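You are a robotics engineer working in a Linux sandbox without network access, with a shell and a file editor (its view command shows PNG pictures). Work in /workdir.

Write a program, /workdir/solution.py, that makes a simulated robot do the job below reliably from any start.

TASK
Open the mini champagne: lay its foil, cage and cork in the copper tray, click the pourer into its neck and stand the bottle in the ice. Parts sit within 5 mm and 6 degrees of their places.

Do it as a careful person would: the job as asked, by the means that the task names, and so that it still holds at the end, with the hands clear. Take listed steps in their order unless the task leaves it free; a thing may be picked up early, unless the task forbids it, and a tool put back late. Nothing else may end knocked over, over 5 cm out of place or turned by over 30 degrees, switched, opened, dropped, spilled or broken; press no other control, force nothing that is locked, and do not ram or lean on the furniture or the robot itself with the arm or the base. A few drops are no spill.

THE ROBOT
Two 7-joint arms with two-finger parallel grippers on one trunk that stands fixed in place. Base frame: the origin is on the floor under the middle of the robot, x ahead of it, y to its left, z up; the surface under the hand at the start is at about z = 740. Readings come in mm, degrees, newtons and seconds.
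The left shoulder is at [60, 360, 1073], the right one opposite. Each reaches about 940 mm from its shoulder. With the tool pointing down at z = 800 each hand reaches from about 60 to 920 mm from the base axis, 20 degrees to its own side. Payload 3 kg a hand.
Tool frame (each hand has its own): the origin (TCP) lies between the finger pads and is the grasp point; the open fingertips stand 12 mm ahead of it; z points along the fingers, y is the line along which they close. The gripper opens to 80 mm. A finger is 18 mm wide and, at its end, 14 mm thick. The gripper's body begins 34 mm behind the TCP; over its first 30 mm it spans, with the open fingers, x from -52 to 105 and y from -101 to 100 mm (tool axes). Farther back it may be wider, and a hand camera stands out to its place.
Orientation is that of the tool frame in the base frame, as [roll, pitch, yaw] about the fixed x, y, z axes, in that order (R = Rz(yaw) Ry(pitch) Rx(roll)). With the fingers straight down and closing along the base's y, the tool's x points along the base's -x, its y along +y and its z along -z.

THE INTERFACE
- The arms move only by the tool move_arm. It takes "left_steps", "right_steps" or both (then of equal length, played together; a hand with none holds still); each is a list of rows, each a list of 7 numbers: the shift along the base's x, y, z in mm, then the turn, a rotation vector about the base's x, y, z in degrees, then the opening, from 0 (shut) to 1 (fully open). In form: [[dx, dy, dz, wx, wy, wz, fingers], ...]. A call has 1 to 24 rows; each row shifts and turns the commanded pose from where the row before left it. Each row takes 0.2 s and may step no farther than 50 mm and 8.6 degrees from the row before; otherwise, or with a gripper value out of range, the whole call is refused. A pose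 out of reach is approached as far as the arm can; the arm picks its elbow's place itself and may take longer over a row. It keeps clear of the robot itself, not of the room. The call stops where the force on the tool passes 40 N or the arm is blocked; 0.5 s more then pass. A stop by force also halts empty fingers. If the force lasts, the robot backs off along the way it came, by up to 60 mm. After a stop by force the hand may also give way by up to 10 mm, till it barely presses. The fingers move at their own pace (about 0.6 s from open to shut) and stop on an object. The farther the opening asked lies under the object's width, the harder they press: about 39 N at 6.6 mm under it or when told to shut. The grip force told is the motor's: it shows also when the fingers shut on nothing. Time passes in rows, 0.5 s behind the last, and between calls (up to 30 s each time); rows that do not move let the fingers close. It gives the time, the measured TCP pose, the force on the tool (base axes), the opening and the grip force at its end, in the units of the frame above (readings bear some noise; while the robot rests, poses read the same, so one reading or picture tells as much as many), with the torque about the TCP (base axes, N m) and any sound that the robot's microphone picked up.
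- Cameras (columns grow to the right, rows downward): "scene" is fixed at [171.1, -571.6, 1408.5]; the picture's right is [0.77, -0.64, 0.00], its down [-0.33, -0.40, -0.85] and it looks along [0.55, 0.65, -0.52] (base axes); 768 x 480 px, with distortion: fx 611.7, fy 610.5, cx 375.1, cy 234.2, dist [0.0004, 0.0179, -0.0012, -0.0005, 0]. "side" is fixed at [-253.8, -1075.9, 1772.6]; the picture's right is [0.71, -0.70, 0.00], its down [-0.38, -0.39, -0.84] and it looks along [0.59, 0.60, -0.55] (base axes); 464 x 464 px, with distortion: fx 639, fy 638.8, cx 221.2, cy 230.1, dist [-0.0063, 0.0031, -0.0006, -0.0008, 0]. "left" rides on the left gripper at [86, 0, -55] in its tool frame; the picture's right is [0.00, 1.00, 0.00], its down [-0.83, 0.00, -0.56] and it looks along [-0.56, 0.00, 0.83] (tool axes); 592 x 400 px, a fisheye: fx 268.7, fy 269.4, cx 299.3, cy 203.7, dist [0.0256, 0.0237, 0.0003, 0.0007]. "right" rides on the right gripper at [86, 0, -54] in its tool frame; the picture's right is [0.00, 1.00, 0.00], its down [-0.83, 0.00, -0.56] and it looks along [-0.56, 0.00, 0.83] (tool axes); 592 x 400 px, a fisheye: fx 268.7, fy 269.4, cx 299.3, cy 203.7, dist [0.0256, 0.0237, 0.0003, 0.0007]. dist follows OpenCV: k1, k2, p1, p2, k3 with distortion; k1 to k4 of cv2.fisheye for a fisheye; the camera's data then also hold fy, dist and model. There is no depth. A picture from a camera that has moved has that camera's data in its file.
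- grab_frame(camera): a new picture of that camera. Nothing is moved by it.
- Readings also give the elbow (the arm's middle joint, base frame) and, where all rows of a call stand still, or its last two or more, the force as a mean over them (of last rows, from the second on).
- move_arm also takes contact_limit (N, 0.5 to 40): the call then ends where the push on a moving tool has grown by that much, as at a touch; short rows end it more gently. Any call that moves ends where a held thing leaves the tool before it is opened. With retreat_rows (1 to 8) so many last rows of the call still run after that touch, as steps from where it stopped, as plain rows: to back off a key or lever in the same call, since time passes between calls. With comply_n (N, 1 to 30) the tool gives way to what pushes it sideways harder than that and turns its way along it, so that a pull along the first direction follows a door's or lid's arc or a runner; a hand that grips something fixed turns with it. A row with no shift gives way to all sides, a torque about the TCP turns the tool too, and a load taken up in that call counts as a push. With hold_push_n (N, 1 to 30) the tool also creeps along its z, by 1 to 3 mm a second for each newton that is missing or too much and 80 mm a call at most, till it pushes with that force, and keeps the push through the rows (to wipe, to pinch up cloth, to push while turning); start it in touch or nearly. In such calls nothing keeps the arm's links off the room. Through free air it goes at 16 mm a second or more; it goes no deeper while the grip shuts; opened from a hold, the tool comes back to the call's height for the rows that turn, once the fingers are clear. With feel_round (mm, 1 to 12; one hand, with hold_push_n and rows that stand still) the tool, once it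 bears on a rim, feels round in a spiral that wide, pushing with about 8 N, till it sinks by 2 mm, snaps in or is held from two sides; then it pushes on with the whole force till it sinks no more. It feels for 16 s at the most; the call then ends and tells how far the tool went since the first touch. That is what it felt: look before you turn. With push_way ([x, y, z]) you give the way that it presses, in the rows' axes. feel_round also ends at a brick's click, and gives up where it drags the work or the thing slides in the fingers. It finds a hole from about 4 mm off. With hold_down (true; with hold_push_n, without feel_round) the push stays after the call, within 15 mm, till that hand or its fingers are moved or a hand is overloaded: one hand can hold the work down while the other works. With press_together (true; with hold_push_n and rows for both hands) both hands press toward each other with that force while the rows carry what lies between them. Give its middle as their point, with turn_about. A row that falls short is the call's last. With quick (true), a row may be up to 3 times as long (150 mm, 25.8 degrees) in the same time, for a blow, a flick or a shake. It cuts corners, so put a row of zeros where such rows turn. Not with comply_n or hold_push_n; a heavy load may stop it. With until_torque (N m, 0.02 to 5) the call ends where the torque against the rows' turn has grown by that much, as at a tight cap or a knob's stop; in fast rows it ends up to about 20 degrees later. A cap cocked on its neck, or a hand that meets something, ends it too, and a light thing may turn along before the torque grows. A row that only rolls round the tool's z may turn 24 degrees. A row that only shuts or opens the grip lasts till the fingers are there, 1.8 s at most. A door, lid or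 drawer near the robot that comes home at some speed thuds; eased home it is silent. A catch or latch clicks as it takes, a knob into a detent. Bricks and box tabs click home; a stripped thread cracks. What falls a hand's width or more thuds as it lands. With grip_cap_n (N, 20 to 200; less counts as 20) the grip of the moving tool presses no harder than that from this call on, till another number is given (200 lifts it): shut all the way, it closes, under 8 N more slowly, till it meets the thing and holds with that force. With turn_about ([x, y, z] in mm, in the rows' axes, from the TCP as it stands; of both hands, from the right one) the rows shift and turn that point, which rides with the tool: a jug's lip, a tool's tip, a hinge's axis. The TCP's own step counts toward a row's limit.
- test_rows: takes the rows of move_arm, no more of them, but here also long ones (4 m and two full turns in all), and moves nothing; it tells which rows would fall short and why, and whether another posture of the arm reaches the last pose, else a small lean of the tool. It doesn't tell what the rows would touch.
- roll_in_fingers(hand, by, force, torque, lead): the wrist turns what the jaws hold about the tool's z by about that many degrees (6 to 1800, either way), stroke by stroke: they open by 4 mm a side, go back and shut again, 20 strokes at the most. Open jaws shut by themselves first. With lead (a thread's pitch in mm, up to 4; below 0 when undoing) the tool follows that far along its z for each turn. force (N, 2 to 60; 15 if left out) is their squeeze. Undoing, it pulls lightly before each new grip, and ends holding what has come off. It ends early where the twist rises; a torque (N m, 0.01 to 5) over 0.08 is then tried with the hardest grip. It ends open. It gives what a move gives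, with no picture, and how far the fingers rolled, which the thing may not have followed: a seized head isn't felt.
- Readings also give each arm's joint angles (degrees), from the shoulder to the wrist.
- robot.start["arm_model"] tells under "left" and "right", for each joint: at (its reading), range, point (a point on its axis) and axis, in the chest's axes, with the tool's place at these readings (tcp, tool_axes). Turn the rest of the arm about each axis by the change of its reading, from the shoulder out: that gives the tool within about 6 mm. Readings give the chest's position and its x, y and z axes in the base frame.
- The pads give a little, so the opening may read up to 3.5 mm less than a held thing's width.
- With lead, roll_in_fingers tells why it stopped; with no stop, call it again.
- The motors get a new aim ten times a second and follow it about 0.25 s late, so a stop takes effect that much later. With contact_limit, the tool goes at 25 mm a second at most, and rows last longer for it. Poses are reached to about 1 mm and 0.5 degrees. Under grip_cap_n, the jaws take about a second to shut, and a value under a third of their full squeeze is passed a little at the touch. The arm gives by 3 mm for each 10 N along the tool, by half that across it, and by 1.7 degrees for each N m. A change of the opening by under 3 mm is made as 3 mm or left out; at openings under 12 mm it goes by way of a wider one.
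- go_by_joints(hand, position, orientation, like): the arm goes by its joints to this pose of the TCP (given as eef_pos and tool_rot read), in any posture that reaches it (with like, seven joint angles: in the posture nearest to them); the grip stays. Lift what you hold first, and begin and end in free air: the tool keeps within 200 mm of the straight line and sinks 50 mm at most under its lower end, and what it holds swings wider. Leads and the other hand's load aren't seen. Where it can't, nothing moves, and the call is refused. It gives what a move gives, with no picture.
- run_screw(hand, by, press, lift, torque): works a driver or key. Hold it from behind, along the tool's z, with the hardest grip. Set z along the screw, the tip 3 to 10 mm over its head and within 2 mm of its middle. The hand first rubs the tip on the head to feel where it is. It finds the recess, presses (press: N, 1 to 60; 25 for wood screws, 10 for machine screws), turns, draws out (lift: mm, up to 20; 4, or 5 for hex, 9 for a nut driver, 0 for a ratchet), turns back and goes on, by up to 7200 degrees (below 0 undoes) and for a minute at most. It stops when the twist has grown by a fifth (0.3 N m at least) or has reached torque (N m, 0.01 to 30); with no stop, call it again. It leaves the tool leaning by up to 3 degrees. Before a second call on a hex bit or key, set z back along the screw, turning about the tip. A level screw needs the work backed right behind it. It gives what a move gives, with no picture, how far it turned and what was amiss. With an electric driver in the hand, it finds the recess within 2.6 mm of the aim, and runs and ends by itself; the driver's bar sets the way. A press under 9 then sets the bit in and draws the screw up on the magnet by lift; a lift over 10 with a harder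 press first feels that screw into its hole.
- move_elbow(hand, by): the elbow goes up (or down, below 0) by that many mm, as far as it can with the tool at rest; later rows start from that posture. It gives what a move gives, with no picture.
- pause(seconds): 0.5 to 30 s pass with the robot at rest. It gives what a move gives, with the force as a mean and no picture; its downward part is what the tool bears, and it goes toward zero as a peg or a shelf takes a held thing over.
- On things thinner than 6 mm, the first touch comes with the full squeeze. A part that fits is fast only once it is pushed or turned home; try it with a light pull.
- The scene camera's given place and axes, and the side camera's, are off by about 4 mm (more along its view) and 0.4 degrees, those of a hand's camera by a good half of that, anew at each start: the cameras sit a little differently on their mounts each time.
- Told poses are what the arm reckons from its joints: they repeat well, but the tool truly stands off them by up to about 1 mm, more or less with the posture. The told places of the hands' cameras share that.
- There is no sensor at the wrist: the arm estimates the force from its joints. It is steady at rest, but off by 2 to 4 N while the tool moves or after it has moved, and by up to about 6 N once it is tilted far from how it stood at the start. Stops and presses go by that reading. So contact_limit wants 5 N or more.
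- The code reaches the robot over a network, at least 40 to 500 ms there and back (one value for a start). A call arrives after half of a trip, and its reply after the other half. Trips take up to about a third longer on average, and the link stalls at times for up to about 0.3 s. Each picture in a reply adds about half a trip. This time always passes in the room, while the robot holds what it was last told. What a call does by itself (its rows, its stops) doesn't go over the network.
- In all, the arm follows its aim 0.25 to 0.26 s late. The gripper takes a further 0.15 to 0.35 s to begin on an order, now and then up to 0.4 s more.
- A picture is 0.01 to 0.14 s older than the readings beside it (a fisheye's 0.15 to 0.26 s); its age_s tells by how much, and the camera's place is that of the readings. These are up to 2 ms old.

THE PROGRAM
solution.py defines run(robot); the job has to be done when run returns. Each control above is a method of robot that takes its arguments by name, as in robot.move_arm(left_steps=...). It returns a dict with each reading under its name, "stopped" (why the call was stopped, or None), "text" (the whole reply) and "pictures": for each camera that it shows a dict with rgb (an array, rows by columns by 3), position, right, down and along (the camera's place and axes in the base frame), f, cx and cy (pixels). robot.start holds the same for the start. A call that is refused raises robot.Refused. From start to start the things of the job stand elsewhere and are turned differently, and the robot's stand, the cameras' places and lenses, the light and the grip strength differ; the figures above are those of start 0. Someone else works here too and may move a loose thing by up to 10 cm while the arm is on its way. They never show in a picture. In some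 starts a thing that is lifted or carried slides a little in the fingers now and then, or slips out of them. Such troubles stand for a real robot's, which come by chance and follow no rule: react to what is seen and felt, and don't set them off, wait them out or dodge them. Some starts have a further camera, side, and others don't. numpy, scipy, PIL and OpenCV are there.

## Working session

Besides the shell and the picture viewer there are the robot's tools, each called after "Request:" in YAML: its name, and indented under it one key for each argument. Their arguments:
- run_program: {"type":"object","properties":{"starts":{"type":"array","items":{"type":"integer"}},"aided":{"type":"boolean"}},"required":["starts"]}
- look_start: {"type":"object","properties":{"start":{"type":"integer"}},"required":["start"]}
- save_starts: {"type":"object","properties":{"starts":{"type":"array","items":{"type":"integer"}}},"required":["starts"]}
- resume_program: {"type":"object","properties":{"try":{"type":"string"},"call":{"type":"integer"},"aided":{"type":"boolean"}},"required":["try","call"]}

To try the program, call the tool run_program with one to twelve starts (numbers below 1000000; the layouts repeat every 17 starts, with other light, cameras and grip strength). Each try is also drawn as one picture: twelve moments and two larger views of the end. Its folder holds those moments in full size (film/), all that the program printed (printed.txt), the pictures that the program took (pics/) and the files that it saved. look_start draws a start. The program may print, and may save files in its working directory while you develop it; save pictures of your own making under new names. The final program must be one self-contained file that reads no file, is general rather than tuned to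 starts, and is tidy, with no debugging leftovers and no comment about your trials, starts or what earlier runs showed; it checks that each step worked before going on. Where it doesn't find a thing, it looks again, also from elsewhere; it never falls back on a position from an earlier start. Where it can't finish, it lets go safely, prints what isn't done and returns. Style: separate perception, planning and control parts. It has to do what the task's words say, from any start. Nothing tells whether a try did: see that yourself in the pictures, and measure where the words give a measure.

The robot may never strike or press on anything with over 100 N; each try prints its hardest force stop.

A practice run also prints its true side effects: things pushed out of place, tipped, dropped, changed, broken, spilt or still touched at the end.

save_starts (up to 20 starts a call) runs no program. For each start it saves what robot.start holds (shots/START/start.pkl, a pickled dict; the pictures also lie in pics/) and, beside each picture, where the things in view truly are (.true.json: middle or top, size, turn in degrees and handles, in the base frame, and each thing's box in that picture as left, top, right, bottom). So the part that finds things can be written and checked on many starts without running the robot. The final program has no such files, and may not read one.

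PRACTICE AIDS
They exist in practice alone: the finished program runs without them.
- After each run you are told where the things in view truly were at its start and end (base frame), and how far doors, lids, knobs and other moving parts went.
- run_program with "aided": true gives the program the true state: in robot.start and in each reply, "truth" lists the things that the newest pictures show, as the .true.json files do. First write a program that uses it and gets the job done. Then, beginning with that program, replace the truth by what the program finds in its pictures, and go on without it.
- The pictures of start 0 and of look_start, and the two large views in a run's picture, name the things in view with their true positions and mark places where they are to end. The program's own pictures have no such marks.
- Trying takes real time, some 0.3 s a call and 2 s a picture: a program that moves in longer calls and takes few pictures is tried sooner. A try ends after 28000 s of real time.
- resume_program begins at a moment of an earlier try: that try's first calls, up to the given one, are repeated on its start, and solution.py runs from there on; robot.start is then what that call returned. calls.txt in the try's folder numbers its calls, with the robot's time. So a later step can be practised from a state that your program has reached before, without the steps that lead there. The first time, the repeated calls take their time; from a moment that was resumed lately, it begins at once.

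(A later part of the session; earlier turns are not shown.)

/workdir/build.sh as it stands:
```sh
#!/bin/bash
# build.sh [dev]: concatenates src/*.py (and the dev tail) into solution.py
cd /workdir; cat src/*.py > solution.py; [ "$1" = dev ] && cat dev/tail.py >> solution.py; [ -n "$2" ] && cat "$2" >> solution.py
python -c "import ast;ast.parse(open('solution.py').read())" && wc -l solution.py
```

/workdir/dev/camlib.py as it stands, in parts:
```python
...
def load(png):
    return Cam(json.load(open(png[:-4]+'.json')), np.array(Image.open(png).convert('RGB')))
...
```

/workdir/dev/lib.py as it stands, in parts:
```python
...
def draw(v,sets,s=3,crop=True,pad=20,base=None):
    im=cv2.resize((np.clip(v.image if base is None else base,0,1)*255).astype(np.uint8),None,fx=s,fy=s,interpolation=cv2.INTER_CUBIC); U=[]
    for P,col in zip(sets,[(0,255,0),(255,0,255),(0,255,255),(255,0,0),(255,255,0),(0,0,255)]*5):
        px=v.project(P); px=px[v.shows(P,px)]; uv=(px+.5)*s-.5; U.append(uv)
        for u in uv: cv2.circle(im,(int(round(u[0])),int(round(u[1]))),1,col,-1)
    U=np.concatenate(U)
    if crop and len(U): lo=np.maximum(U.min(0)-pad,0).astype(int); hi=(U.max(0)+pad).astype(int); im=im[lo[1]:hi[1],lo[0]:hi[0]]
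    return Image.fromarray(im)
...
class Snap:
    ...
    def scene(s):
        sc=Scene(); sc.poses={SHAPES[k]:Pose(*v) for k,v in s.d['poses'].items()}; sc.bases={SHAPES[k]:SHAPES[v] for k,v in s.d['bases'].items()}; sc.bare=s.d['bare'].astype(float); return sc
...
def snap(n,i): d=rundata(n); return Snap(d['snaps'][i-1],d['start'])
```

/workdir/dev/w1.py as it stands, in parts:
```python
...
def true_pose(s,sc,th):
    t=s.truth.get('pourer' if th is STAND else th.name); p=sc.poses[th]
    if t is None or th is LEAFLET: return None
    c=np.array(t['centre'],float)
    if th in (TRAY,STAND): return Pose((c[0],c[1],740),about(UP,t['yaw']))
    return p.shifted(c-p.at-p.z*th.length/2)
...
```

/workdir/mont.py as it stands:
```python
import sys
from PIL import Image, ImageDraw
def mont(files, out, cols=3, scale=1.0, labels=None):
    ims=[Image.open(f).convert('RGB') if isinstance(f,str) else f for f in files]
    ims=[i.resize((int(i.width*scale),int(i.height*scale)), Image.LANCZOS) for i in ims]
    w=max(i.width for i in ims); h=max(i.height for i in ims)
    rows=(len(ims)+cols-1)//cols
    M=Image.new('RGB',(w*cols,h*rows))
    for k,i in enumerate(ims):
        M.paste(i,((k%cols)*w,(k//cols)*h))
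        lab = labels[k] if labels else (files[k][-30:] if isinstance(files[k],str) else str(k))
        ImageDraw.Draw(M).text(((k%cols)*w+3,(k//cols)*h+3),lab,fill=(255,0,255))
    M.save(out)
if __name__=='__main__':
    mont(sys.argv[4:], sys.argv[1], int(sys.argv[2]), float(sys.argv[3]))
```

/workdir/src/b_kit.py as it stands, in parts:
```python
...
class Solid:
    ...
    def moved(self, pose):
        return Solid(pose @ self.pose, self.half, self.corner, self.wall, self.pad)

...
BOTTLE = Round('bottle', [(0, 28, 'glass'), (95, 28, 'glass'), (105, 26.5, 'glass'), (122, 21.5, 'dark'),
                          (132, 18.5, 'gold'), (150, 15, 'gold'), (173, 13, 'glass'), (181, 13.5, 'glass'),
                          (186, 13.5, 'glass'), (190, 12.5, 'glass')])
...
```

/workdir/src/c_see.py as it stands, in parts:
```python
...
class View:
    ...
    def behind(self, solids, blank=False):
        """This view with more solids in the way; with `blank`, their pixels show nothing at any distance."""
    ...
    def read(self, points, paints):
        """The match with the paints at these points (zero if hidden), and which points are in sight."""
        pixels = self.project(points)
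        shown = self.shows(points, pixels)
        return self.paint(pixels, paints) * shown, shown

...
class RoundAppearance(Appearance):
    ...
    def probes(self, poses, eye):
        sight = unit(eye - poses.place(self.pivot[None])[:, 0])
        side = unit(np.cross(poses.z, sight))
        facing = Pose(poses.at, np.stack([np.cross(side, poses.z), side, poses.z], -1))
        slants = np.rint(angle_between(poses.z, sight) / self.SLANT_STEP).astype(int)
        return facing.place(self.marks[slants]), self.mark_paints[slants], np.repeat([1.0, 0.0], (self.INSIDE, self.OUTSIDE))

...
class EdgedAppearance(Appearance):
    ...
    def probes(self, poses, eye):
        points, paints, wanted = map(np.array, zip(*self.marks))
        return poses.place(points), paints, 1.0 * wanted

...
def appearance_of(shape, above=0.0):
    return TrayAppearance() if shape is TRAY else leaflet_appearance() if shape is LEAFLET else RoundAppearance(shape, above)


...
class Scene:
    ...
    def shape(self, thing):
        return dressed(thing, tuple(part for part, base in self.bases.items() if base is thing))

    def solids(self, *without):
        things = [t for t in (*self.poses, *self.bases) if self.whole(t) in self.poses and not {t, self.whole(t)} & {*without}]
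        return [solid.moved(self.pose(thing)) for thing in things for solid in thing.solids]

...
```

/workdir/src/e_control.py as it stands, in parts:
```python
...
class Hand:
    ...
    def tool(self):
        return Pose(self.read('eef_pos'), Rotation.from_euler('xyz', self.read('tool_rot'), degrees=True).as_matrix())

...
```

```bash
cd /workdir && cat src/e_control.py src/f_job.py
```

```text
# ======================================================================================
# Control
# ======================================================================================

MOST_ROWS = 24
STILL = np.zeros(6)
TOUCH = 7.0     # the force that tells of a touch, safely above the noise of a moving arm


class Setback(Exception):
    """A step has not had its effect, but may be tried again."""


def roll_pitch_yaw(axes):
    yaw = bearing(axes[:, 0])
    rest = about(UP, -yaw) @ axes
    return np.degrees([np.arctan2(-rest[1, 2], rest[1, 1]), np.arctan2(-rest[2, 0], rest[0, 0])]).tolist() + [float(yaw)]


class Rig:
    """The link to the robot, with its latest readings and the sounds that it has picked up."""

    def __init__(self, robot):
        self.robot, self.reading, self.sounds = robot, robot.start, ''

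    def call(self, control, **arguments):
        """Runs a control and returns why it was stopped, if it was."""
        try:
            self.reading = getattr(self.robot, control)(**arguments)
        except self.robot.Refused as refusal:
            raise Setback(f'{control} was refused: {refusal}') from refusal
        self.sounds += ' '.join(line for line in self.reading['text'].splitlines() if line.startswith('heard'))
        return self.reading['stopped']

    def picture(self, camera):
        self.call('pause', seconds=0.5)     # pictures are older than the poses told with them
        return self.robot.grab_frame(camera=camera)['pictures'][camera]


class Hand:
    """Drives one arm with its gripper and camera."""

    def __init__(self, rig, side):
        self.rig, self.side = rig, side
        self.arm = Arm(rig.robot.start, side)
        self.opening = self.width   # as asked of the fingers
        self.load = None
        self.mount_error = Pose()

    def read(self, name):
        return np.array(self.rig.reading[f'{self.side}_{name}'], float)

    @property
    def tool(self):
        return Pose(self.read('eef_pos'), Rotation.from_euler('xyz', self.read('tool_rot'), degrees=True).as_matrix())

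    @property
    def joints(self):
        return self.read('joint angles')

    @property
    def width(self):
        return float(self.read('width'))

    @property
    def holding(self):
        return self.opening == 0 and self.width > 8

    def solids(self):
        return self.arm.solids(self.joints, self.width)

    def calibrate(self):
        self.open(FULL_OPENING)
        picture = self.rig.picture(self.side)
        self.mount_error = calibrate_camera(picture, self.tool)

    def look(self):
        picture = self.rig.picture(self.side)
        return View(picture, self.mount_error, hand_solids(self.tool, self.width))

    def play(self, steps, **options):
        rows = [[*map(float, step), min(self.opening / FULL_OPENING, 1.0)] for step in steps]
        return self.rig.call('move_arm', **{f'{self.side}_steps': rows}, **options)

    def open(self, width):
        if abs(width - self.opening) > 1:
            self.opening, self.load = width, None
            self.play([STILL])

    def close(self, squeeze):
        self.opening = 0
        self.play([STILL], grip_cap_n=squeeze)

    def follow(self, path, **options):
        """Runs along a path, and returns why it was stopped, if it was."""
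        while path:
            path = sweep(self.tool, path[0]) + path[1:]
            poses, path = join([self.tool] + path[:MOST_ROWS]), path[MOST_ROWS:]
            if len(poses) > 1 and (stopped := self.play(np.hstack(poses[:-1].step_to(poses[1:])), **options)):
                return stopped
            if not self.tool.near(poses[-1], 12, 4):
                return 'the pose is out of reach'

    def move(self, path):
        if stopped := self.follow(path):
            raise Setback(f'the {self.side} arm was stopped: {stopped}')

    def move_to(self, goal, step=ROW_SHIFT):
        self.move(sweep(self.tool, goal, shift=step))

    def settle(self, goal):
        """Moves to a pose in free air as closely as the arm can."""
        for _ in range(2):
            if not self.tool.near(goal, 1, 0.7):
                self.move_to(goal, 15)

    def feel_to(self, goal, step=5.0, force=TOUCH):
        """Moves slowly towards a pose, and tells whether a touch ended the move."""
        return bool(self.follow(sweep(self.tool, goal, shift=step), contact_limit=force))

    def swing(self, posture):
        tool = self.arm.forward(posture)[0]
        if stopped := self.rig.call('go_by_joints', hand=self.side, position=tool.at.tolist(),
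                                    orientation=roll_pitch_yaw(tool.axes), like=posture.tolist()):
            raise Setback(f'the {self.side} arm was stopped: {stopped}')

    def back_off(self, distance):
        self.move_to(backed(self.tool, distance), 12)

    def lift(self, height):
        """Pulls straight up, slowly at first, since the load may have to come off its seat."""
        start = self.tool
        loose = start.shifted(UP * min(height, 24))
        self.move(sweep(start, loose, shift=3) + sweep(loose, start.shifted(UP * height), shift=12))

    def set_down(self, release):
        """Lowers the load till it stands."""
        touched = self.tool.at[2] > release.at[2] + 9 and self.feel_to(release.shifted(8 * UP))
        if not touched:
            self.feel_to(release.shifted(-1.2 * UP), 1.2, 5)
        if self.tool.at[2] > release.at[2] + 7:
            raise Setback(f'the {self.load.shape.name} met something on its way down')

    def press_home(self):
        """Pushes down, harder each time, and tells whether a click was heard."""
        start, self.rig.sounds = self.tool, ''
        for force in (14, 21, 26, 30):
            self.play([STILL] * 10, hold_push_n=force, push_way=[0, 0, -1])
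            if 'snap' in self.rig.sounds:
                break
        self.move_to(Pose(start.at - 2.5 * UP, start.axes), 3)
        return 'snap' in self.rig.sounds

# ======================================================================================
# The job
# ======================================================================================

MOST_MOVES = 10     # for one thing, with all regrips and second tries
WELL_PLACED = 3.2
SURVEY_POINTS = np.array([(x, y, TABLE) for x, y in ((650, 0), (400, -50), (650, -300), (650, 220), (850, -100), (400, -330), (400, 200))])
PARKED = Pose((540, -390, 1080), hand_frame(35, 0))


class Job:
    """The left hand holds the bottle; the right hand fetches and places everything."""

    def __init__(self, robot):
        self.rig, self.scene = Rig(robot), Scene()
        self.left, self.right = Hand(self.rig, 'left'), Hand(self.rig, 'right')
        self.slips = Counter()

    def steps(self):
        return [('find the bottle, the pourer and the tray', self.survey),
                ('take hold of the bottle', self.hold_bottle),
                ('lay the foil in the tray', lambda: self.lay(FOIL)),
                ('lay the cage in the tray', lambda: self.lay(CAGE)),
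                ('lay the cork in the tray', lambda: self.lay(CORK)),
                ('click the pourer into the neck', self.fit_pourer),
                ('stand the bottle in the ice', self.chill_bottle),
                ('move the hands clear', self.park)]

    # Getting about

    def other(self, hand):
        return self.right if hand is self.left else self.left

    def planner(self, hand, *without):
        return Planner(hand.arm, self.scene.solids(*without) + self.other(hand).solids(), self.scene.poses)

    def spots(self, hand, thing):
        return staging_spots(self.scene, thing, hand.tool.at if hand.load else self.scene.pose(thing).at,
                             hand.arm.shoulder, self.planner(hand, thing).solids)

    def travel(self, hand, posture):
        for leg in self.planner(hand).journey(hand.joints, posture, hand.opening):
            if isinstance(leg, list):
                hand.move(leg)
            else:
                hand.swing(leg)

    def park(self):
        self.travel(self.right, self.right.arm.solve(PARKED[None])[0][0])

    # Looking

    def look(self, hand):
        return hand.look().behind(self.other(hand).solids())

    def spot(self, thing, view):
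        """Whether the view shows the thing, at its known place or anywhere else."""
        return (thing in self.scene.poses and self.scene.confirm(thing, view)) or self.scene.find(thing, [view])

    def search(self, thing):
        """Looks for a thing from one place after another, first round where it was last seen."""
        nearby = [(self.scene.poses[thing].at, 330)] * 3 if thing in self.scene.poses else []
        eyes = []
        for target, distance in nearby + [(point, 450) for point in SURVEY_POINTS]:
            try:
                self.travel(self.right, self.planner(self.right).lookout(target, distance, eyes))
            except NoWay:
                continue
            view = self.look(self.right)
            eyes.append(view.eye)
            found = self.spot(thing, view)
            if TRAY in self.scene.poses:
                self.scene.map_table(view)
            if found:
                return
        raise NoWay(f'the {thing.name} is nowhere to be seen')

    def locate(self, thing, view):
        if not self.spot(thing, view):
            self.search(thing)

    def survey(self):
        for hand in (self.left, self.right):
            hand.calibrate()
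        views = [self.look(self.left), self.look(self.right)]
        self.park()
        views.append(self.look(self.right))
        for thing in (TRAY, LEAFLET, STAND, BOTTLE):
            if not self.scene.find(thing, views):
                self.search(thing)
        for view in views:
            self.scene.map_table(view)

    # Picking and placing

    def approach(self, hand, thing, plan):
        """Brings the hand before a thing, and returns the transfer that `plan` makes for where it is seen from there."""
        for _ in range(4):
            transfer, expected = plan(), self.scene.pose(thing)
            if transfer is None:
                raise NoWay(f'there is no way to take the {thing.name}')
            hand.open(transfer.load.grip.opening)
            self.travel(hand, transfer.posture)
            self.locate(self.scene.whole(thing), self.look(hand))
            pick = self.scene.pose(thing) @ transfer.load.held.inverse()
            if self.scene.pose(thing).near(expected, 5, 8) and hand.tool.near(backed(pick, transfer.load.grip.standoff), 25, 12):
                return replace(transfer, pick=pick)
        raise Setback(f'the {thing.name} is not where it was seen before')

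    def pick_up(self, hand, thing, transfer):
        load, grip = transfer.load, transfer.load.grip
        hand.settle(backed(transfer.pick, grip.standoff))
        if not hand.feel_to(transfer.pick):
            hand.close(grip.squeezes[min(self.slips[thing], len(grip.squeezes) - 1)])
        if not hand.holding or not -4.5 < hand.width - width_across(load.shape, load.held.inverse().at[2]) < 2.5:
            hand.open(grip.opening)
            hand.move_to(backed(transfer.pick, grip.standoff), 12)
            raise Setback(f'the fingers did not get round the {thing.name}')
        hand.load = replace(load, base=self.scene.bases.get(thing))
        self.scene.take(thing)
        hand.lift(grip.lift)

    def check_load(self, hand, goal):
        """Looks at how the load sits in the fingers, and at what it is to be put on."""
        view, load = self.look(hand), hand.load
        if not hand.holding:
            raise Setback(f'the {load.shape.name} has slipped out of the fingers')
        seen = self.scene.in_hand(load.shape, load.held, hand.tool, view)
        if seen is not None and not seen.near(load.held, 60, 60):
            load.held = seen
        if goal.anchor and not self.spot(goal.anchor, view.behind(load.solids(hand.tool))):
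            raise Setback(f'the {goal.anchor.name} is out of sight')

    def carry(self, hand, goal):
        """Brings the load to above its goal, and returns the tool's pose for letting it go."""
        for _ in range(4):
            place, path = self.planner(hand).delivery(hand.joints, hand.tool, hand.load, goal)
            hand.move(path)
            self.check_load(hand, goal)
            release = self.scene.poses.get(goal.anchor, Pose()) @ place @ hand.load.held.inverse()
            if hand.tool.near(release.shifted(goal.rise * UP), 6, 5):
                hand.settle(release.shifted(goal.rise * UP))
                return release
        raise Setback(f'the {hand.load.shape.name} does not come to rest above its place')

    def let_go(self, hand, thing):
        load = hand.load
        self.scene.put(thing, self.scene.settled(load.shape, hand.tool @ load.held))
        hand.open(load.grip.opening)
        hand.back_off(load.grip.standoff)

    def put_down(self, hand, thing, release):
        hand.set_down(release)
        self.let_go(hand, thing)
        self.locate(thing, self.look(hand))

    def recover(self, hand, thing):
        """After a setback: lifts a load that is still held clear, or looks for one that is lost."""
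        if hand.holding:
            hand.feel_to(hand.tool.shifted(15 * UP))
        elif hand.load:
            base = hand.load.base
            self.slips[thing] += 1
            self.let_go(hand, thing)
            view = self.look(hand)
            if base and self.scene.is_seated(thing, base, view):
                self.scene.seat(thing, base)
            else:
                self.locate(thing, view)

    def handle(self, hand, thing, goals, plan, finish):
        """Takes a thing to its goal, with regrips and second tries, until `finish` reports that it is in place."""
        for move in range(MOST_MOVES):
            try:
                if not hand.load:
                    goal = goals(move)
                    transfer = self.approach(hand, thing, lambda: plan(goal))
                    aim = transfer.goal
                    self.pick_up(hand, thing, transfer)
                try:
                    release = self.carry(hand, aim)
                except NoWay:
                    aim = rest_goal(hand.load.shape, self.spots(hand, thing))
                    release = self.carry(hand, aim)
                if aim is not goal:
                    self.put_down(hand, thing, release)
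                elif finish(release):
                    return
            except Setback as setback:
                print(f'Trying again, since {setback}.')
                self.recover(hand, thing)
        raise NoWay(f'the {thing.name} does not get to its place')

    def fetch(self, thing, goals, finish):
        def plan(goal):
            return plan_transfer(self.planner(self.right, thing), self.scene.shape(thing), self.scene.pose(thing),
                                 GRIPS[thing], goal, self.spots(self.right, thing))

        self.handle(self.right, thing, goals, plan, finish)

    # The steps

    def hold_bottle(self):
        def plan(goal):
            return self.planner(self.left, BOTTLE).transfer(self.scene.shape(BOTTLE), self.scene.pose(BOTTLE), BODY_GRIP, goal)

        def finish(release):
            self.left.set_down(release)
            self.scene.put(BOTTLE, self.scene.settled(BOTTLE, self.left.tool @ self.left.load.held))
            return True

        self.handle(self.left, BOTTLE, lambda _: work_goal(self.scene, self.right.arm.shoulder), plan, finish)

    def lay(self, thing):
        def finish(release):
            self.put_down(self.right, thing, release)
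            return self.scene.misplacement(thing) < WELL_PLACED

        self.fetch(thing, lambda move: tray_goal(thing, keep_yaw=thing in (CAGE, BOTTLE) and move < 3), finish)

    def fit_pourer(self):
        def finish(release):
            self.right.set_down(release.shifted(2 * UP))
            if not self.right.press_home():
                raise Setback('the pourer did not click')
            self.let_go(self.right, POURER)
            self.scene.seat(POURER, BOTTLE)
            return True

        self.fetch(POURER, lambda _: NECK_GOAL, finish)

    def chill_bottle(self):
        self.let_go(self.left, BOTTLE)
        self.lay(BOTTLE)


def run(robot):
    job = Job(robot)
    steps = job.steps()
    for index, (_, step) in enumerate(steps):
        try:
            step()
        except (NoWay, Setback) as trouble:
            print(f'Stopped: {trouble}. Not done: {"; ".join(name for name, _ in steps[index:])}.')
            return
    print('The job is done.')
```

```bash
cd /workdir && cat dev/tail.py dev/lib.py lg.sh dev/q1.py dev/w1.py; ls dev runs
```

```text
# ---- dev tail (not part of the final program)
import time as _t, pickle as _pk, traceback as _tb
np.set_printoptions(precision=1, suppress=True, linewidth=200)
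_NAMES = {'chiller tray': 'tray', 'mini champagne bottle': 'bottle', 'gold foil': 'foil', 'wire cage': 'cage', 'small cork': 'cork', 'copper pourer': 'pourer', 'bottle leaflet': 'leaflet'}
_S = dict(n=0, pics=0, truth={}, job=None, t0=_t.process_time(), log=open('log.txt', 'w'), snaps=[])
def _log(*a):
    print(*a, file=_S['log'], flush=True)
def _desc(t):
    h = bearing(t.axes[:, 1]) - 90
    return f"{t.at} h{wrap(h):.0f} t{np.degrees(np.arctan2(t.z @ towards(h), -t.z[2])):.0f} l{np.degrees(np.arcsin(t.axes[2, 1])):.0f}"
def _truth(r):
    for t in r.get('truth') or []:
        _S['truth'][_NAMES.get(t['name'], t['name'])] = t
_call = Rig.call
def _c(self, control, **a):
    _S['n'] += 1
    try: r = _call(self, control, **a)
    except Setback as e: _log('  REFUSED', control, e); raise
    if control != 'pause':
        side = a.get('hand') or ('left' if 'left_steps' in a else 'right'); R = self.reading; h = getattr(_S['job'], side)
        opts = {k: v for k, v in a.items() if k not in ('left_steps', 'right_steps', 'hand', 'position', 'orientation', 'like', 'push_way')}
        _log(f"  #{_S['n']} {R['time']:.0f}s {side[0]} {'J' if 'hand' in a else len(a[side + '_steps'])} {opts or ''} {_desc(h.tool)} F{h.read('force')} w{h.width} q{h.joints.round().astype(int)}",
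             f"dq{np.abs(h.joints - a['like']).max():.0f}" if 'like' in a else '', r or '', *[l for l in R['text'].splitlines() if l.startswith('heard')])
    return r
Rig.call = _c
def _p(self, camera):
    self.call('pause', seconds=0.5); _S['n'] += 1; _S['pics'] += 1
    r = self.robot.grab_frame(camera=camera); _S['truth'] = {}; _truth(r); job = _S['job']; h = getattr(job, camera); sc = job.scene
    _log(f"  #{_S['n']} picture {_S['pics']} {camera}")
    def P(p): return (np.array(p.at), np.array(p.axes))
    _S['snaps'].append(dict(n=_S['n'], side=camera, reading={k: v for k, v in self.reading.items() if k != 'pictures'}, mount=P(h.mount_error), truth=dict(_S['truth']),
        poses={k.name: P(v) for k, v in sc.poses.items()}, bases={k.name: v.name for k, v in sc.bases.items()}, bare=sc.bare.astype(np.int8),
        load=h.load and (h.load.shape.name, P(h.load.held)), picture={k: v for k, v in r['pictures'][camera].items()}))
    return r['pictures'][camera]
Rig.picture = _p
def _err(thing, pose):
    t = _S['truth'].get('pourer' if thing is STAND else thing.name)
    if not t or thing is LEAFLET: return ''
    mid = pose.at if thing in (TRAY, STAND) else pose.at + pose.z * {'bottle': 190}.get(thing.name, getattr(thing, 'length', 0)) / 2
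    return f"ERR {mid - t['centre']} yaw {wrap(pose.yaw - t['yaw']):.1f} tilt {angle_between(pose.z, UP):.1f}/{t.get('tilt')}"
def _wrap(cls, name, show):
    f = getattr(cls, name)
    def g(self, *a, **k):
        t = _t.process_time()
        try: r = f(self, *a, **k)
        except (NoWay, Setback) as e: _log(f'    {name} raised {e!r} ({_t.process_time() - t:.1f}s)'); raise
        _log(f'    {name}', show(self, r, *a), f'({_t.process_time() - t:.1f}s)'); return r
    setattr(cls, name, g)
def _seen(s, r, thing, *a): return f"{thing.name} {r} " + (f"{s.poses[thing].at} y{s.poses[thing].yaw:.1f} z{s.poses[thing].z} {_err(thing, s.poses[thing])}" if r else '')
_wrap(Scene, 'confirm', _seen); _wrap(Scene, 'find', _seen)
_wrap(Scene, 'in_hand', lambda s, r, shape, held, tool, v: f"{shape.name} " + ('None' if r is None else f"{held.step_to(r)} {_err(shape, tool @ r)}"))
_wrap(Scene, 'misplacement', lambda s, r, thing: f'{thing.name} {r:.1f}')
_wrap(Job, 'approach', lambda s, r, hand, thing, plan: f"{thing.name} cost {r.cost:.1f} pick {_desc(r.pick)} anchor {r.goal.anchor and r.goal.anchor.name}")
_wrap(Job, 'carry', lambda s, r, *a: _desc(r))
_wrap(Planner, 'journey', lambda s, r, *a: [len(l) if isinstance(l, list) else 'J' for l in r])
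_wrap(Planner, 'delivery', lambda s, r, *a: len(r[1]))
_init = Job.__init__
def _i(self, robot): _S['job'] = self; _init(self, robot); _truth(robot.start)
Job.__init__ = _i
_run = run
def run(robot):
    try: _run(robot)
    except Exception: _log(_tb.format_exc()); print(_tb.format_exc()[-900:])
    _pk.dump(dict(snaps=_S['snaps'], start={k: v for k, v in robot.start.items() if k != 'pictures'}), open('snaps.pkl', 'wb'))
    print(f"calls {_S['n']} pictures {_S['pics']} cpu {_t.process_time() - _S['t0']:.0f}s time {_S['job'].rig.reading['time']:.0f}s")
# loads src/*.py as one namespace and adds drawing helpers
import sys,pickle,json,glob,time,os; sys.path.insert(0,'/workdir')
for _f in sorted(glob.glob('/workdir/src/*.py')): exec(compile(open(_f).read(),_f,'exec'))
from PIL import Image
from mont import mont
np.set_printoptions(precision=2,suppress=True,linewidth=200)
def start(s): return pickle.load(open(f'/workdir/shots/{s}/start.pkl','rb'))
def tool_of(st,h): return Pose(st[h+'_eef_pos'],Rotation.from_euler('xyz',st[h+'_tool_rot'],degrees=True).as_matrix())
def truth_of(s):
    T={}
    for c in ('right','left','scene','side'):
        try:
            for t in json.load(open(f'/workdir/shots/{s}/pics/000_{c}.true.json'))['things']: T[t['name']]=t
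        except FileNotFoundError: pass
    return T
def pic_of(png):
    d=json.load(open(png[:-4]+'.json')); d['rgb']=np.array(Image.open(png).convert('RGB')); return d
def draw(v,sets,s=3,crop=True,pad=20,base=None):
    im=cv2.resize((np.clip(v.image if base is None else base,0,1)*255).astype(np.uint8),None,fx=s,fy=s,interpolation=cv2.INTER_CUBIC); U=[]
    for P,col in zip(sets,[(0,255,0),(255,0,255),(0,255,255),(255,0,0),(255,255,0),(0,0,255)]*5):
        px=v.project(P); px=px[v.shows(P,px)]; uv=(px+.5)*s-.5; U.append(uv)
        for u in uv: cv2.circle(im,(int(round(u[0])),int(round(u[1]))),1,col,-1)
    U=np.concatenate(U)
    if crop and len(U): lo=np.maximum(U.min(0)-pad,0).astype(int); hi=(U.max(0)+pad).astype(int); im=im[lo[1]:hi[1],lo[0]:hi[0]]
    return Image.fromarray(im)
def outl(app,pose,v): return pose.place(app.outline(pose,v.eye)[0])
SHAPES={t.name:t for t in (TRAY,LEAFLET,STAND,BOTTLE,FOIL,CAGE,CORK,POURER)}
class Snap:
    """one picture of a run with the program's state before it"""
    def __init__(s,d,st):
        s.d=d; s.st=st; s.side=d['side']; r=d['reading']; s.tool=tool_of(r,s.side); s.width=r[s.side+'_width']; s.truth=d['truth']; s.n=d['n']
        o='left' if s.side=='right' else 'right'
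        s.other=Arm(st,o).solids(np.array(r[o+'_joint angles']),r[o+'_width'])
        s.view=View(d['picture'],Pose(*d['mount']),hand_solids(s.tool,s.width)).behind(s.other)
        s.held=d['load'] and Pose(*d['load'][1]); s.load=d['load'] and SHAPES[d['load'][0]]
    def scene(s):
        sc=Scene(); sc.poses={SHAPES[k]:Pose(*v) for k,v in s.d['poses'].items()}; sc.bases={SHAPES[k]:SHAPES[v] for k,v in s.d['bases'].items()}; sc.bare=s.d['bare'].astype(float); return sc
def rundir(n): return glob.glob(f'/workdir/runs/{n:03d}_*' if isinstance(n,int) else '/workdir/runs/%03d_start%d'%n)[0]
_RUNS={}
def rundata(n):
    if n not in _RUNS:
        if len(_RUNS)>2: _RUNS.clear()
        _RUNS[n]=pickle.load(open(rundir(n)+'/snaps.pkl','rb'))
    return _RUNS[n]
def snap(n,i): d=rundata(n); return Snap(d['snaps'][i-1],d['start'])
#!/bin/bash
# lg.sh RUN [from_line] : condensed log without plain moves
f=$(ls -d /workdir/runs/$1* | head -1)/log.txt
tail -n +${2:-1} $f | grep -v "picture\|journey \[\|delivery [0-9]" | grep -v "^  #.*\] *$" | grep -v "^  #.*dq[0-9] *$" | sed 's/ z\[[^]]*\]//; s/array//g; s/; the commanded pose.*one//; s/ q\[[^]]*\]//; s/(.\..s)$//; s/the force on the tool changed by as much as was asked/touch/; s/  */ /g' | cut -c1-170
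# offline: survey from the start pictures, then plan the whole job kinematically
from lib import *
import dbg
if os.environ.get('V'): dbg.on()
def desc(t):
    z=t.z; y=t.axes[:,1]; h=bearing(y)-90; return f"at {t.at.round(0)} head {wrap(h):.0f} tilt {np.degrees(np.arctan2(z@towards(h),-z[2])):.0f}"
def survey(s):
    st=start(s); sc=Scene(); V=[]
    for h in ('left','right'):
        tool=tool_of(st,h); V.append(View(st['pictures'][h],calibrate_camera(st['pictures'][h],tool),hand_solids(tool,80)))
    for th in (TRAY,LEAFLET,STAND,BOTTLE):
        if not sc.find(th,V): print('   not found',th.name)
    T=truth_of(s)['mini champagne bottle']
    if BOTTLE not in sc.poses: sc.poses[BOTTLE]=Pose(np.array(T['centre'])*[1,1,0]+740*UP,about(UP,T['yaw']))
    for v in V: sc.map_table(v)
    if s%17==5: sc.bare[(AREA[:,0]>240)&(AREA[:,0]<450)&(AREA[:,1]>-290)&(AREA[:,1]<130)]=1
    print('  bottle err',(sc.poses[BOTTLE].at-T['centre'])[:2],wrap(sc.poses[BOTTLE].yaw-T['yaw']).round(1))
    return st,sc
def sim(s):
    t0=time.time(); st,sc=survey(s); print('START',s,f'{time.time()-t0:.1f}s')
    arms={h:Arm(st,h) for h in ('left','right')}; q={h:np.array(st[h+'_joint angles'],float) for h in arms}; w={'left':80,'right':80}
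    def planner(h,*wo):
        o='left' if h=='right' else 'right'
        return Planner(arms[h],sc.solids(*wo)+arms[o].solids(q[o],w[o]),sc.poses)
    def execute(h,thing,T):
        dbg.dump()
        if T is None: raise NoWay('no transfer')
        A=arms[h]; g=T.load.grip
        legs=planner(h).journey(q[h],T.posture,g.opening); q[h]=T.posture
        q[h]=A.track(q[h],sweep(A.forward(q[h])[0],T.pick)+sweep(T.pick,T.pick.shifted(g.lift*UP)))[0][-1]
        sc.take(thing); P=planner(h); local,path=P.delivery(q[h],T.pick.shifted(g.lift*UP),T.load,T.goal)
        end=P.frames.get(T.goal.anchor,Pose())@local; place=end@T.load.held.inverse()
        q[h]=A.track(q[h],path+sweep(place.shifted(UP*T.goal.rise),place)+sweep(place,backed(place,g.standoff))*(h=='right'))[0][-1]
        print(f"  {h[0]} {thing.name:7s} cost {T.cost:.1f} legs {[len(l) if isinstance(l,list) else 'J' for l in legs]} pick {desc(T.pick)} -> {desc(place)} rows {len(path)} top {max([0]+[p.at[2] for p in path]):.0f} {'ANCHOR' if T.goal.anchor else ''} lean {angle_between(end.z,UP):.0f} {time.time()-t0:.1f}s q {q[h].round().astype(int)}")
        if abs(end.z[2])>.7: end=T.load.shape.resting(T.load.shape.middle(end),turn(np.degrees(np.cross(end.z,UP*np.sign(end.z[2]))))@end.axes,740) if not T.goal.anchor else end
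        elif thing is CORK: end=CORK.resting(CORK.middle(end),about(UP,bearing(end.z))@about(EY,76),740)
        dbg.LOG.clear(); sc.put(thing,end); return T.goal.anchor
    t0=time.time(); T=planner('left',BOTTLE).transfer(sc.shape(BOTTLE),sc.pose(BOTTLE),BODY_GRIP,work_goal(sc,arms['right'].shoulder))
    execute('left',BOTTLE,T); w['left']=56
    for th in (FOIL,CAGE,CORK,POURER,BOTTLE):
        if th is BOTTLE:
            A=arms['left']; a=A.forward(q['left'])[0]; b=backed(a,75); q['left']=A.track(q['left'],sweep(a,b))[0][-1]; w['left']=80
        for hop in range(3):
            t0=time.time(); P=planner('right',th)
            T=plan_transfer(P,sc.shape(th),sc.pose(th),GRIPS[th],NECK_GOAL if th is POURER else tray_goal(th,th in (CAGE,BOTTLE) and hop<2),staging_spots(sc,th,sc.pose(th).at,arms['right'].shoulder,P.solids))
            if T is None: dbg.dump(); print('  NO WAY',th.name); sc.take(th); break
            if execute('right',th,T): break
        if th is POURER: sc.take(POURER); sc.bases[POURER]=BOTTLE
if __name__=='__main__':
    for s in map(int,sys.argv[1:]):
        try: sim(s)
        except NoWay as e: dbg.dump(); print('  NOWAY',e)
# match of each known thing in every picture of some runs, at the true pose
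from lib import *
def true_pose(s,sc,th):
    t=s.truth.get('pourer' if th is STAND else th.name); p=sc.poses[th]
    if t is None or th is LEAFLET: return None
    c=np.array(t['centre'],float)
    if th in (TRAY,STAND): return Pose((c[0],c[1],740),about(UP,t['yaw']))
    return p.shifted(c-p.at-p.z*th.length/2)
if __name__=='__main__':
  for run in [(24,0),(24,3),(24,6)]:
    n=len(rundata(run)['snaps']); R={}
    for i in range(6,n+1):
        s=snap(run,i); sc=s.scene()
        for th in sc.poses:
            p=true_pose(s,sc,th)
            if p is None or th is TRAY: continue
            v=s.view.behind(sc.solids(th)+([so.moved(s.tool@s.held) for so in s.load.solids] if s.load else []))
            a=appearance_of(sc.shape(th))
            if a.share_shown(p,v)>.55 and np.linalg.norm(p.at+a.pivot-v.eye)<330: R.setdefault(th.name,[]).append(f"{i}:{a.match(p[None],[v])[0]:.2f}"[:-4]+f"{a.match(p[None],[v])[0]*100:.0f}")
    for k,v in R.items(): print(run,k,' '.join(v))
dev:
cal.pkl
camlib.py
cmp.py
col.py
dbg.py
f1.py
f2.py
fing.py
fit0.py
hand.py
k1.py
k2.py
kin.py
lay.py
leaf.py
leaf2.py
lib.py
mount.py
p1.py
p2.py
p3.py
p4.py
p5.py
p6.py
prof.py
q1.py
q1all.sh
q2.py
q3.py
reach.py
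room.py
tail.py
v1.py
v2.py
v3.py
v4.py
w1.py
x1.py
x2.py
x3.py
x4.py
x5.py
x6.py
x7.py
x8.py
x9.py
xlib.py
y1.py
y2.py

runs:
002_start5
003_start6
004_start5
005_start5
006_start2
007_start2
008_start2
009_start2
010_start1
011_start1
012_start7
013_start14
014_start3
015_start2
019_start3
020_start3
021_start3
022_start3
023_start3
024_start0
024_start3
024_start6
025_start3
```

```bash
cd /workdir && ./build.sh dev && cat dev/y2.py && cat runs/025_start3/printed.txt | cut -c1-220 | head -50; ./lg.sh 024_start0 | head -150
```

```text
1910 solution.py

def run(robot):
    rig=Rig(robot); h=Hand(rig,'right'); h.opening=0
    def show(t): print(t,h.tool.at,h.read('force'),h.width,rig.sounds, rig.reading['text'].split('\n')[0][:200])
    show('start')
    for f in (14,21):
        h.play([STILL]*10,hold_push_n=f,push_way=[0,0,-1]); show(f)
    print([l[:200] for l in rig.reading['text'].split('\n') if not l.startswith(('left','right','chest'))])
    for i in range(6):
        h.play([[0,0,2,0,0,0],STILL,STILL]); show('up2')
        if h.read('force')[2]<3: break
    h.open(43); show('open'); h.play([[0,0,10,0,0,0]]*2); show('up20')
start [579.  130.2 951.6] [-1.  -0.7  4.1] 25.4  time: 320.6
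14 [579.3 130.7 950.3] [-2.2 -1.  14.8] 25.7  time: 323.6
21 [579.1 130.9 949. ] [-3.3 -3.8 19.3] 25.7 heard: snap time: 326.6
['time: 326.6', 'heard: snap']
up2 [579.  130.6 948.9] [-2.7 -3.4 15.2] 25.7 heard: snap time: 328.1
up2 [579.1 130.8 948.9] [-2.7 -3.2 14. ] 25.7 heard: snap time: 329.8
up2 [578.9 130.5 948.9] [-1.8 -2.8  9.8] 25.7 heard: snap time: 331.3
up2 [579.  130.7 948.9] [-1.9 -1.4  5.7] 25.7 heard: snap time: 332.9
up2 [578.8 130.4 948.9] [-0.3 -1.   0.9] 25.7 heard: snap time: 334.4
open [578.8 130.5 948.9] [-0.9 -0.1  0.1] 42.6 heard: snap time: 336.1
up20 [578.6 130.1 968.1] [ 0.1 -0.5 -0.5] 42.6 heard: snap time: 337.4
 find tray True [ 745.1 -154.5 740. ] y-71.8 ERR [ 1.1 -0.5 -48. ] yaw 0.2 tilt 0.0/0 
 find leaflet True [902.4 -88.1 740. ] y-90.0 
 find stand True [584.1 -42.5 740. ] y-0.0 ERR [ -0.9 -2.5 -37. ] yaw 90.0 tilt 0.0/0 
 find bottle True [650.3 147.3 740. ] y152.0 ERR [-0.3 -2.5 -0. ] yaw 2.0 tilt 0.4/0 
 confirm bottle True [650.8 147.3 740.4] y148.0 ERR [ 0.5 -2.4 0.4] yaw -2.0 tilt 0.3/0 
 approach bottle cost 1.5 pick [649.1 150.2 823.3] h118 t-90 l-0 anchor None 
 in_hand bottle (([ 0.8, -0.9, 4.6]), ([0. , 2.6, 0.6])) ERR [ 1.2 -2.3 0.6] yaw -1.0 tilt 2.6/0 
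 carry [578.5 122.6 823. ] h120 t-90 l0 
 confirm bottle True [579.8 120. 739.4] y149.8 ERR [ 1. -1.6 -0.6] yaw -2.2 tilt 0.3/0 
 approach foil cost 0.3 pick [580.2 120.9 942.4] h-50 t-15 l-0 anchor tray 
 #33 62s r 11 [ 579.4 121.9 1000.2] h-50 t-15 l-0 F[ 2.5 -1.7 -0.6] w34.3 heard: pop
 in_hand foil (([-2.9, 1. , 1.9]), ([-0.2, -1.3, -0.1])) ERR [ 1.5 -1.5 -3. ] yaw -1.6 tilt 1.4/1 
 confirm tray True [ 746.5 -154.7 740. ] y-71.6 ERR [ 2.5 -0.7 -48. ] yaw 0.4 tilt 0.0/0 
 carry [ 792.3 -181.6 777. ] h-82 t-15 l-0 
 confirm foil True [ 792.9 -182.3 744. ] y118.3 ERR [ 0.9 -0.3 0.3] yaw -1.7 tilt 0.0/0 
 misplacement foil 0.8 
 confirm bottle False 
 find bottle False 
 confirm bottle True [579.7 121.3 739.8] y149.8 ERR [ 0.9 -1.3 -0.2] yaw -2.2 tilt 0.4/0 
 confirm bottle False 
 find bottle False 
 confirm bottle True [579.8 121.6 739.8] y149.8 ERR [ 1. -1. -0.2] yaw -2.2 tilt 0.4/0 
 confirm bottle False 
 find bottle False 
 confirm bottle True [579.8 121.6 739.7] y149.8 ERR [ 1. -1. -0.3] yaw -2.2 tilt 0.4/0 
 confirm bottle False 
 find bottle False 
 confirm bottle True [579.7 121.8 739.7] y149.8 ERR [ 0.9 -0.8 -0.3] yaw -2.2 tilt 0.4/0 
 approach raised Setback('the cage is not where it was seen before') (13.3s)
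 confirm bottle False 
 find bottle False 
 confirm bottle True [579.7 121.8 739.7] y149.8 ERR [ 0.9 -0.8 -0.3] yaw -2.2 tilt 0.4/0 
 confirm bottle False 
 find bottle False 
 confirm bottle True [579.5 121.9 739.7] y149.8 ERR [ 0.8 -0.8 -0.3] yaw -2.2 tilt 0.4/0 
 confirm bottle False 
 find bottle False 
 confirm bottle True [579.6 121.9 739.7] y149.8 ERR [ 0.8 -0.8 -0.3] yaw -2.2 tilt 0.4/0 
 confirm bottle False 
 find bottle False 
 confirm bottle True [579.6 121.9 739.7] y149.8 ERR [ 0.9 -0.7 -0.3] yaw -2.2 tilt 0.4/0 
 approach raised Setback('the cage is not where it was seen before') (12.5s)
 confirm bottle False 
 find bottle False 
 confirm bottle True [579.7 121.9 739.7] y149.8 ERR [ 0.9 -0.8 -0.3] yaw -2.2 tilt 0.4/0 
 confirm bottle False 
 find bottle False 
 confirm bottle True [579.6 121.9 739.7] y149.8 ERR [ 0.8 -0.8 -0.3] yaw -2.2 tilt 0.4/0 
 confirm bottle False 
 find bottle False 
 confirm bottle True [579.5 121.9 739.7] y149.8 ERR [ 0.8 -0.7 -0.3] yaw -2.2 tilt 0.4/0 
 confirm bottle False 
 find bottle False 
 confirm bottle True [579.3 122.1 739.7] y149.8 ERR [ 0.6 -0.6 -0.3] yaw -2.2 tilt 0.5/0 
 approach raised Setback('the cage is not where it was seen before') (11.8s)
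 confirm bottle True [579.6 121.7 739.6] y149.8 ERR [ 0.9 -0.9 -0.4] yaw -2.2 tilt 0.4/0 
 approach cage cost 0.4 pick [580.1 120.4 943.6] h160 t-15 l-0 anchor tray 
 #123 241s r 11 [579.6 120.6 993.8] h160 t-15 l-0 F[ 1.7 -0.6 -0.5] w28.6 heard: pop
 in_hand cage (([ 5.5, 0.5, -1.3]), ([0.1, 3.6, 0. ])) ERR [ 2.8 -4.6 2.6] yaw -0.6 tilt 3.8/1 
 confirm tray True [ 746.1 -155. 740. ] y-71.8 ERR [ 2.1 -1. -48. ] yaw 0.2 tilt 0.0/0 
 carry [ 799.6 -237.4 773. ] h128 t-15 l0 
 confirm cage True [ 799.3 -238.4 744. ] y117.8 ERR [ 0.3 -1.4 0.5] yaw -1.2 tilt 0.0/0 
 misplacement cage 1.1 
 confirm bottle True [581.1 122.1 738.9] y149.8 ERR [ 1.9 0. -1.1] yaw -1.2 tilt 0.1/0 
 approach cork cost 3.5 pick [578. 119. 938.9] h50 t45 l-0 anchor None (12.9s)
 #144 290s r 10 [578.6 118.2 976.9] h50 t45 l-0 F[-1. -0.8 -2. ] w23.8 heard: pop
 in_hand cork (([ 0.2, -0.4, -0.5]), ([-0. , -1.9, 0. ])) ERR [-0. -1.5 -0.9] yaw 0.5 tilt 88.3/94 
 carry [ 627.8 -385.5 757. ] h30 t-45 l0 
 confirm cork True [ 601.2 -401.9 748.4] y122.7 ERR [-0.5 -1.6 0.6] yaw -1.3 tilt 76.0/76 
 confirm cork True [ 601. -401.8 748.4] y122.3 ERR [-0.6 -1.6 0.6] yaw -1.7 tilt 76.0/76 
 approach cork cost 2.7 pick [ 600.8 -401.9 757.7] h30 t29 l0 anchor None 
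 in_hand cork (([-2.7, 1.5, 4.9]), ([ 0. , -1.7, 0.2])) ERR [ 0.8 -1.3 -4.5] yaw 4.8 tilt 162.2/165 
 carry [ 620.4 -399.6 776.1] h-132 t-59 l0 
 #168 339s r 9 {'contact_limit': 5} [ 620.7 -400.3 776. ] h-132 t-59 l0 F[-1.8 -1.4 -0.9] w14.3 stopped in row 9 (right hand): touch; the commanded pose now lies on the r
 confirm cork True [ 623.3 -399.7 774. ] y-52.1 ERR [ 1.3 -1.7 0. ] yaw 4.9 tilt 180.0/180 
 confirm cork True [ 623.5 -399.1 774. ] y-52.1 ERR [ 1.5 -1.1 0. ] yaw 4.9 tilt 180.0/180 
 approach cork cost 0.3 pick [ 623.5 -399.1 772. ] h8 t15 l0 anchor tray 
 in_hand cork (([0.9, 0. , 0.9]), ([-0.1, 0.9, 0. ])) ERR [ 0.7 -0.5 -0.9] yaw 4.8 tilt 179.3/180 
 confirm tray True [ 745.6 -155.3 740. ] y-72.0 ERR [ 1.6 -1.3 -48. ] yaw -0.0 tilt 0.0/0 
 carry [ 732.4 -227.9 776. ] h48 t15 l0 
 confirm cork True [ 731.4 -230.3 778. ] y-12.1 ERR [-0.6 -2.3 0. ] yaw 4.9 tilt 180.0/180 
 misplacement cork 2.5 
 confirm stand True [585.6 -42.1 740. ] y-0.0 ERR [ 0.6 -2.1 -37. ] yaw 90.0 tilt 0.0/0 
 approach pourer cost 0.4 pick [585.6 -42.1 781. ] h110 t0 l0 anchor bottle 
 in_hand pourer (([-1.5, 0.7, 0.8]), ([-0.3, -0.8, -0. ])) ERR [ 0.9 -1.8 -1.7] yaw 89.9 tilt 0.8/0 
 confirm bottle True [581.4 121.6 739.7] y149.8 ERR [ 2.1 -1.6 -0.4] yaw -1.2 tilt 0.7/0 
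 carry [580.7 118.9 949.6] h130 t0 l-1 
 #203 405s r 10 {'hold_push_n': 21} [581.3 119.9 949.2] h129 t1 l-1 F[-1.8 -0.3 21.8] w25.5 heard: snap
 #205 408s r 1 [581.3 117.6 945.7] h129 t1 l-1 F[ 1.5 -0.8 1. ] w35.7 stopped in row 1 (right hand): the force on the tool passed its limit at 59 N (the readings are from
 confirm bottle True [588.5 130.7 740.2] y148.9 ERR [ 1.8 -1.3 0.2] yaw 8.9 tilt 0.2/0 
 confirm bottle True [588.5 130.9 740.2] y148.9 ERR [ 1.8 -1.2 0.2] yaw 8.9 tilt 0.2/0 
 approach bottle cost 2.1 pick [589. 130.7 916.2] h-121 t-60 l-0 anchor None 
 in_hand bottle None 
 carry [588.5 130.7 916. ] h-42 t-60 l0 
 confirm bottle True [587.4 130.7 740.2] y-132.0 ERR [ 0.3 -0.6 0.2] yaw 10.0 tilt 0.6/0 
 confirm bottle True [588.4 130.2 740.5] y-160.0 ERR [ 1. -1. 0.5] yaw -18.0 tilt 0.4/0 
 confirm bottle True [588.6 130.2 740.5] y-160.0 ERR [ 1.2 -1. 0.5] yaw -18.0 tilt 0.3/0 
 approach bottle cost 1.3 pick [589.6 129.9 916.5] h-110 t-53 l-0 anchor None 
 in_hand bottle None 
 carry [588.4 130.2 916. ] h-42 t-53 l0 
 #245 478s r 8 {'contact_limit': 5} [589.4 130.9 917.5] h-42 t-53 l0 F[ 1.2 -0.3 -2.6] w27.9 stopped in row 8 (right hand): touch; the commanded pose now lies on the row'
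 confirm bottle True [588.4 133.6 740.1] y-92.7 ERR [-0.3 0.1 0.1] yaw -18.7 tilt 0.8/0 
 confirm bottle True [589.9 133.7 740.1] y-74.7 ERR [0.6 0.1 0.1] yaw -0.7 tilt 0.6/0 
 confirm bottle True [589.8 134. 740.2] y-76.7 ERR [0.5 0.2 0.2] yaw -2.7 tilt 0.6/0 
 approach bottle cost 0.7 pick [591.1 132.5 916.2] h-67 t-53 l-0 anchor tray 
 in_hand bottle None 
 confirm tray True [ 745. -154.4 740. ] y-72.1 ERR [ 1. -0.4 -48. ] yaw -0.1 tilt 0.0/0 
 carry [ 728. -102.1 932. ] h-62 t-53 l0 
 #264 509s r 8 {'contact_limit': 5} [ 727.6 -102. 932.5] h-62 t-53 l0 F[ 2.4 -1.7 -3.1] w27.5 stopped in row 8 (right hand): touch; the commanded pose now lies on the row
 confirm bottle False 
 find bottle False 
 confirm bottle True [ 729.7 -103.6 755.6] y-71.7 ERR [ 1.9 -1.8 -0.4] yaw -2.7 tilt 0.2/0 
 misplacement bottle 2.8 
```

```bash
cd /workdir/dev && time python w1.py; cat ../mont.py; cat > w2.py <<'EOF'
from lib import *
from w1 import true_pose
def show(run,ids,th=BOTTLE,out='a'):
    ims=[]
    for i in ids:
        s=snap(run,i); sc=s.scene(); p=true_pose(s,sc,th); a=appearance_of(sc.shape(th))
        v=s.view.behind(sc.solids(th)+([so.moved(s.tool@s.held) for so in s.load.solids] if s.load else []))
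        pts,pa,w=a.probes(p[None],v.eye); val,sh=v.read(pts,pa); pts=pts[0]; val=val[0]
        ims.append(draw(v,[pts[(w>0)&(val>.5)],pts[(w>0)&(val<=.5)],pts[(w==0)&(val<=.5)],pts[(w==0)&(val>.5)]],s=3,pad=50))
    return ims
if __name__=='__main__':
    ims=show((24,0),[8,11,12])+show((24,3),[8,11,14])
    W=sum(i.width for i in ims); H=max(i.height for i in ims); o=Image.new('RGB',(W,H)); x=0
    for i in ims: o.paste(i,(x,0)); x+=i.width
    o.save('../view/a.png'); print(o.size)
EOF
python w2.py
```

```text
(24, 0) stand 6:96 12:84 14:85 16:85 18:86 20:86 22:85 24:85 26:85 28:85 30:87 32:84 34:86 35:73 45:94 46:96 47:93
(24, 0) bottle 6:48 8:31 11:23 12:70 13:23 14:63 15:26 16:64 17:27 18:66 19:25 20:65 21:26 22:67 23:24 24:68 25:28 26:67 27:25 28:63 29:22 30:67 31:24 32:66 33:26 34:66 35:32 38:69 48:36 49:28 50:30 52:37 53:36 54:33 56:34 57:34 58:34 60:30 61:65
(24, 0) foil 10:91 37:100 42:78 45:100 46:92 60:67 61:77
(24, 0) cage 37:91 42:82 43:80 45:85 46:84 60:97
(24, 0) cork 40:97 41:99 43:99 44:99 46:100 60:99
(24, 3) stand 6:89 11:90 12:85 13:89 14:86 15:92 16:95 17:86 22:94 23:95 25:86 26:90 27:73
(24, 3) bottle 6:44 8:54 9:94 11:38 12:69 13:37 14:73 15:33 18:71 28:33
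(24, 3) foil 10:99 17:98 22:100 23:99 26:98
(24, 3) cage 17:87 22:73 23:70 25:93 26:81 27:78
(24, 3) cork 20:100 21:100 23:100 24:100 26:100 27:100
(24, 6) bottle 6:53 7:41 9:36 10:32 11:35 14:39 15:33 16:60 17:33 20:70 30:35
(24, 6) foil 13:91 19:96 24:93 27:87 28:97 29:90
(24, 6) stand 15:90 16:92 17:92 18:94 27:92 28:94 29:75
(24, 6) cage 19:94 24:55 25:46 26:53 27:79 28:84 29:72
(24, 6) cork 22:100 23:100 25:100 26:100 28:100 29:100
import sys
from PIL import Image, ImageDraw
def mont(files, out, cols=3, scale=1.0, labels=None):
    ims=[Image.open(f).convert('RGB') if isinstance(f,str) else f for f in files]
    ims=[i.resize((int(i.width*scale),int(i.height*scale)), Image.LANCZOS) for i in ims]
    w=max(i.width for i in ims); h=max(i.height for i in ims)
    rows=(len(ims)+cols-1)//cols
    M=Image.new('RGB',(w*cols,h*rows))
    for k,i in enumerate(ims):
        M.paste(i,((k%cols)*w,(k//cols)*h))
        lab = labels[k] if labels else (files[k][-30:] if isinstance(files[k],str) else str(k))
        ImageDraw.Draw(M).text(((k%cols)*w+3,(k//cols)*h+3),lab,fill=(255,0,255))
    M.save(out)
if __name__=='__main__':
    mont(sys.argv[4:], sys.argv[1], int(sys.argv[2]), float(sys.argv[3]))
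(1898, 677)
real	0m10.405s
user	0m10.305s
sys	0m0.284s
```

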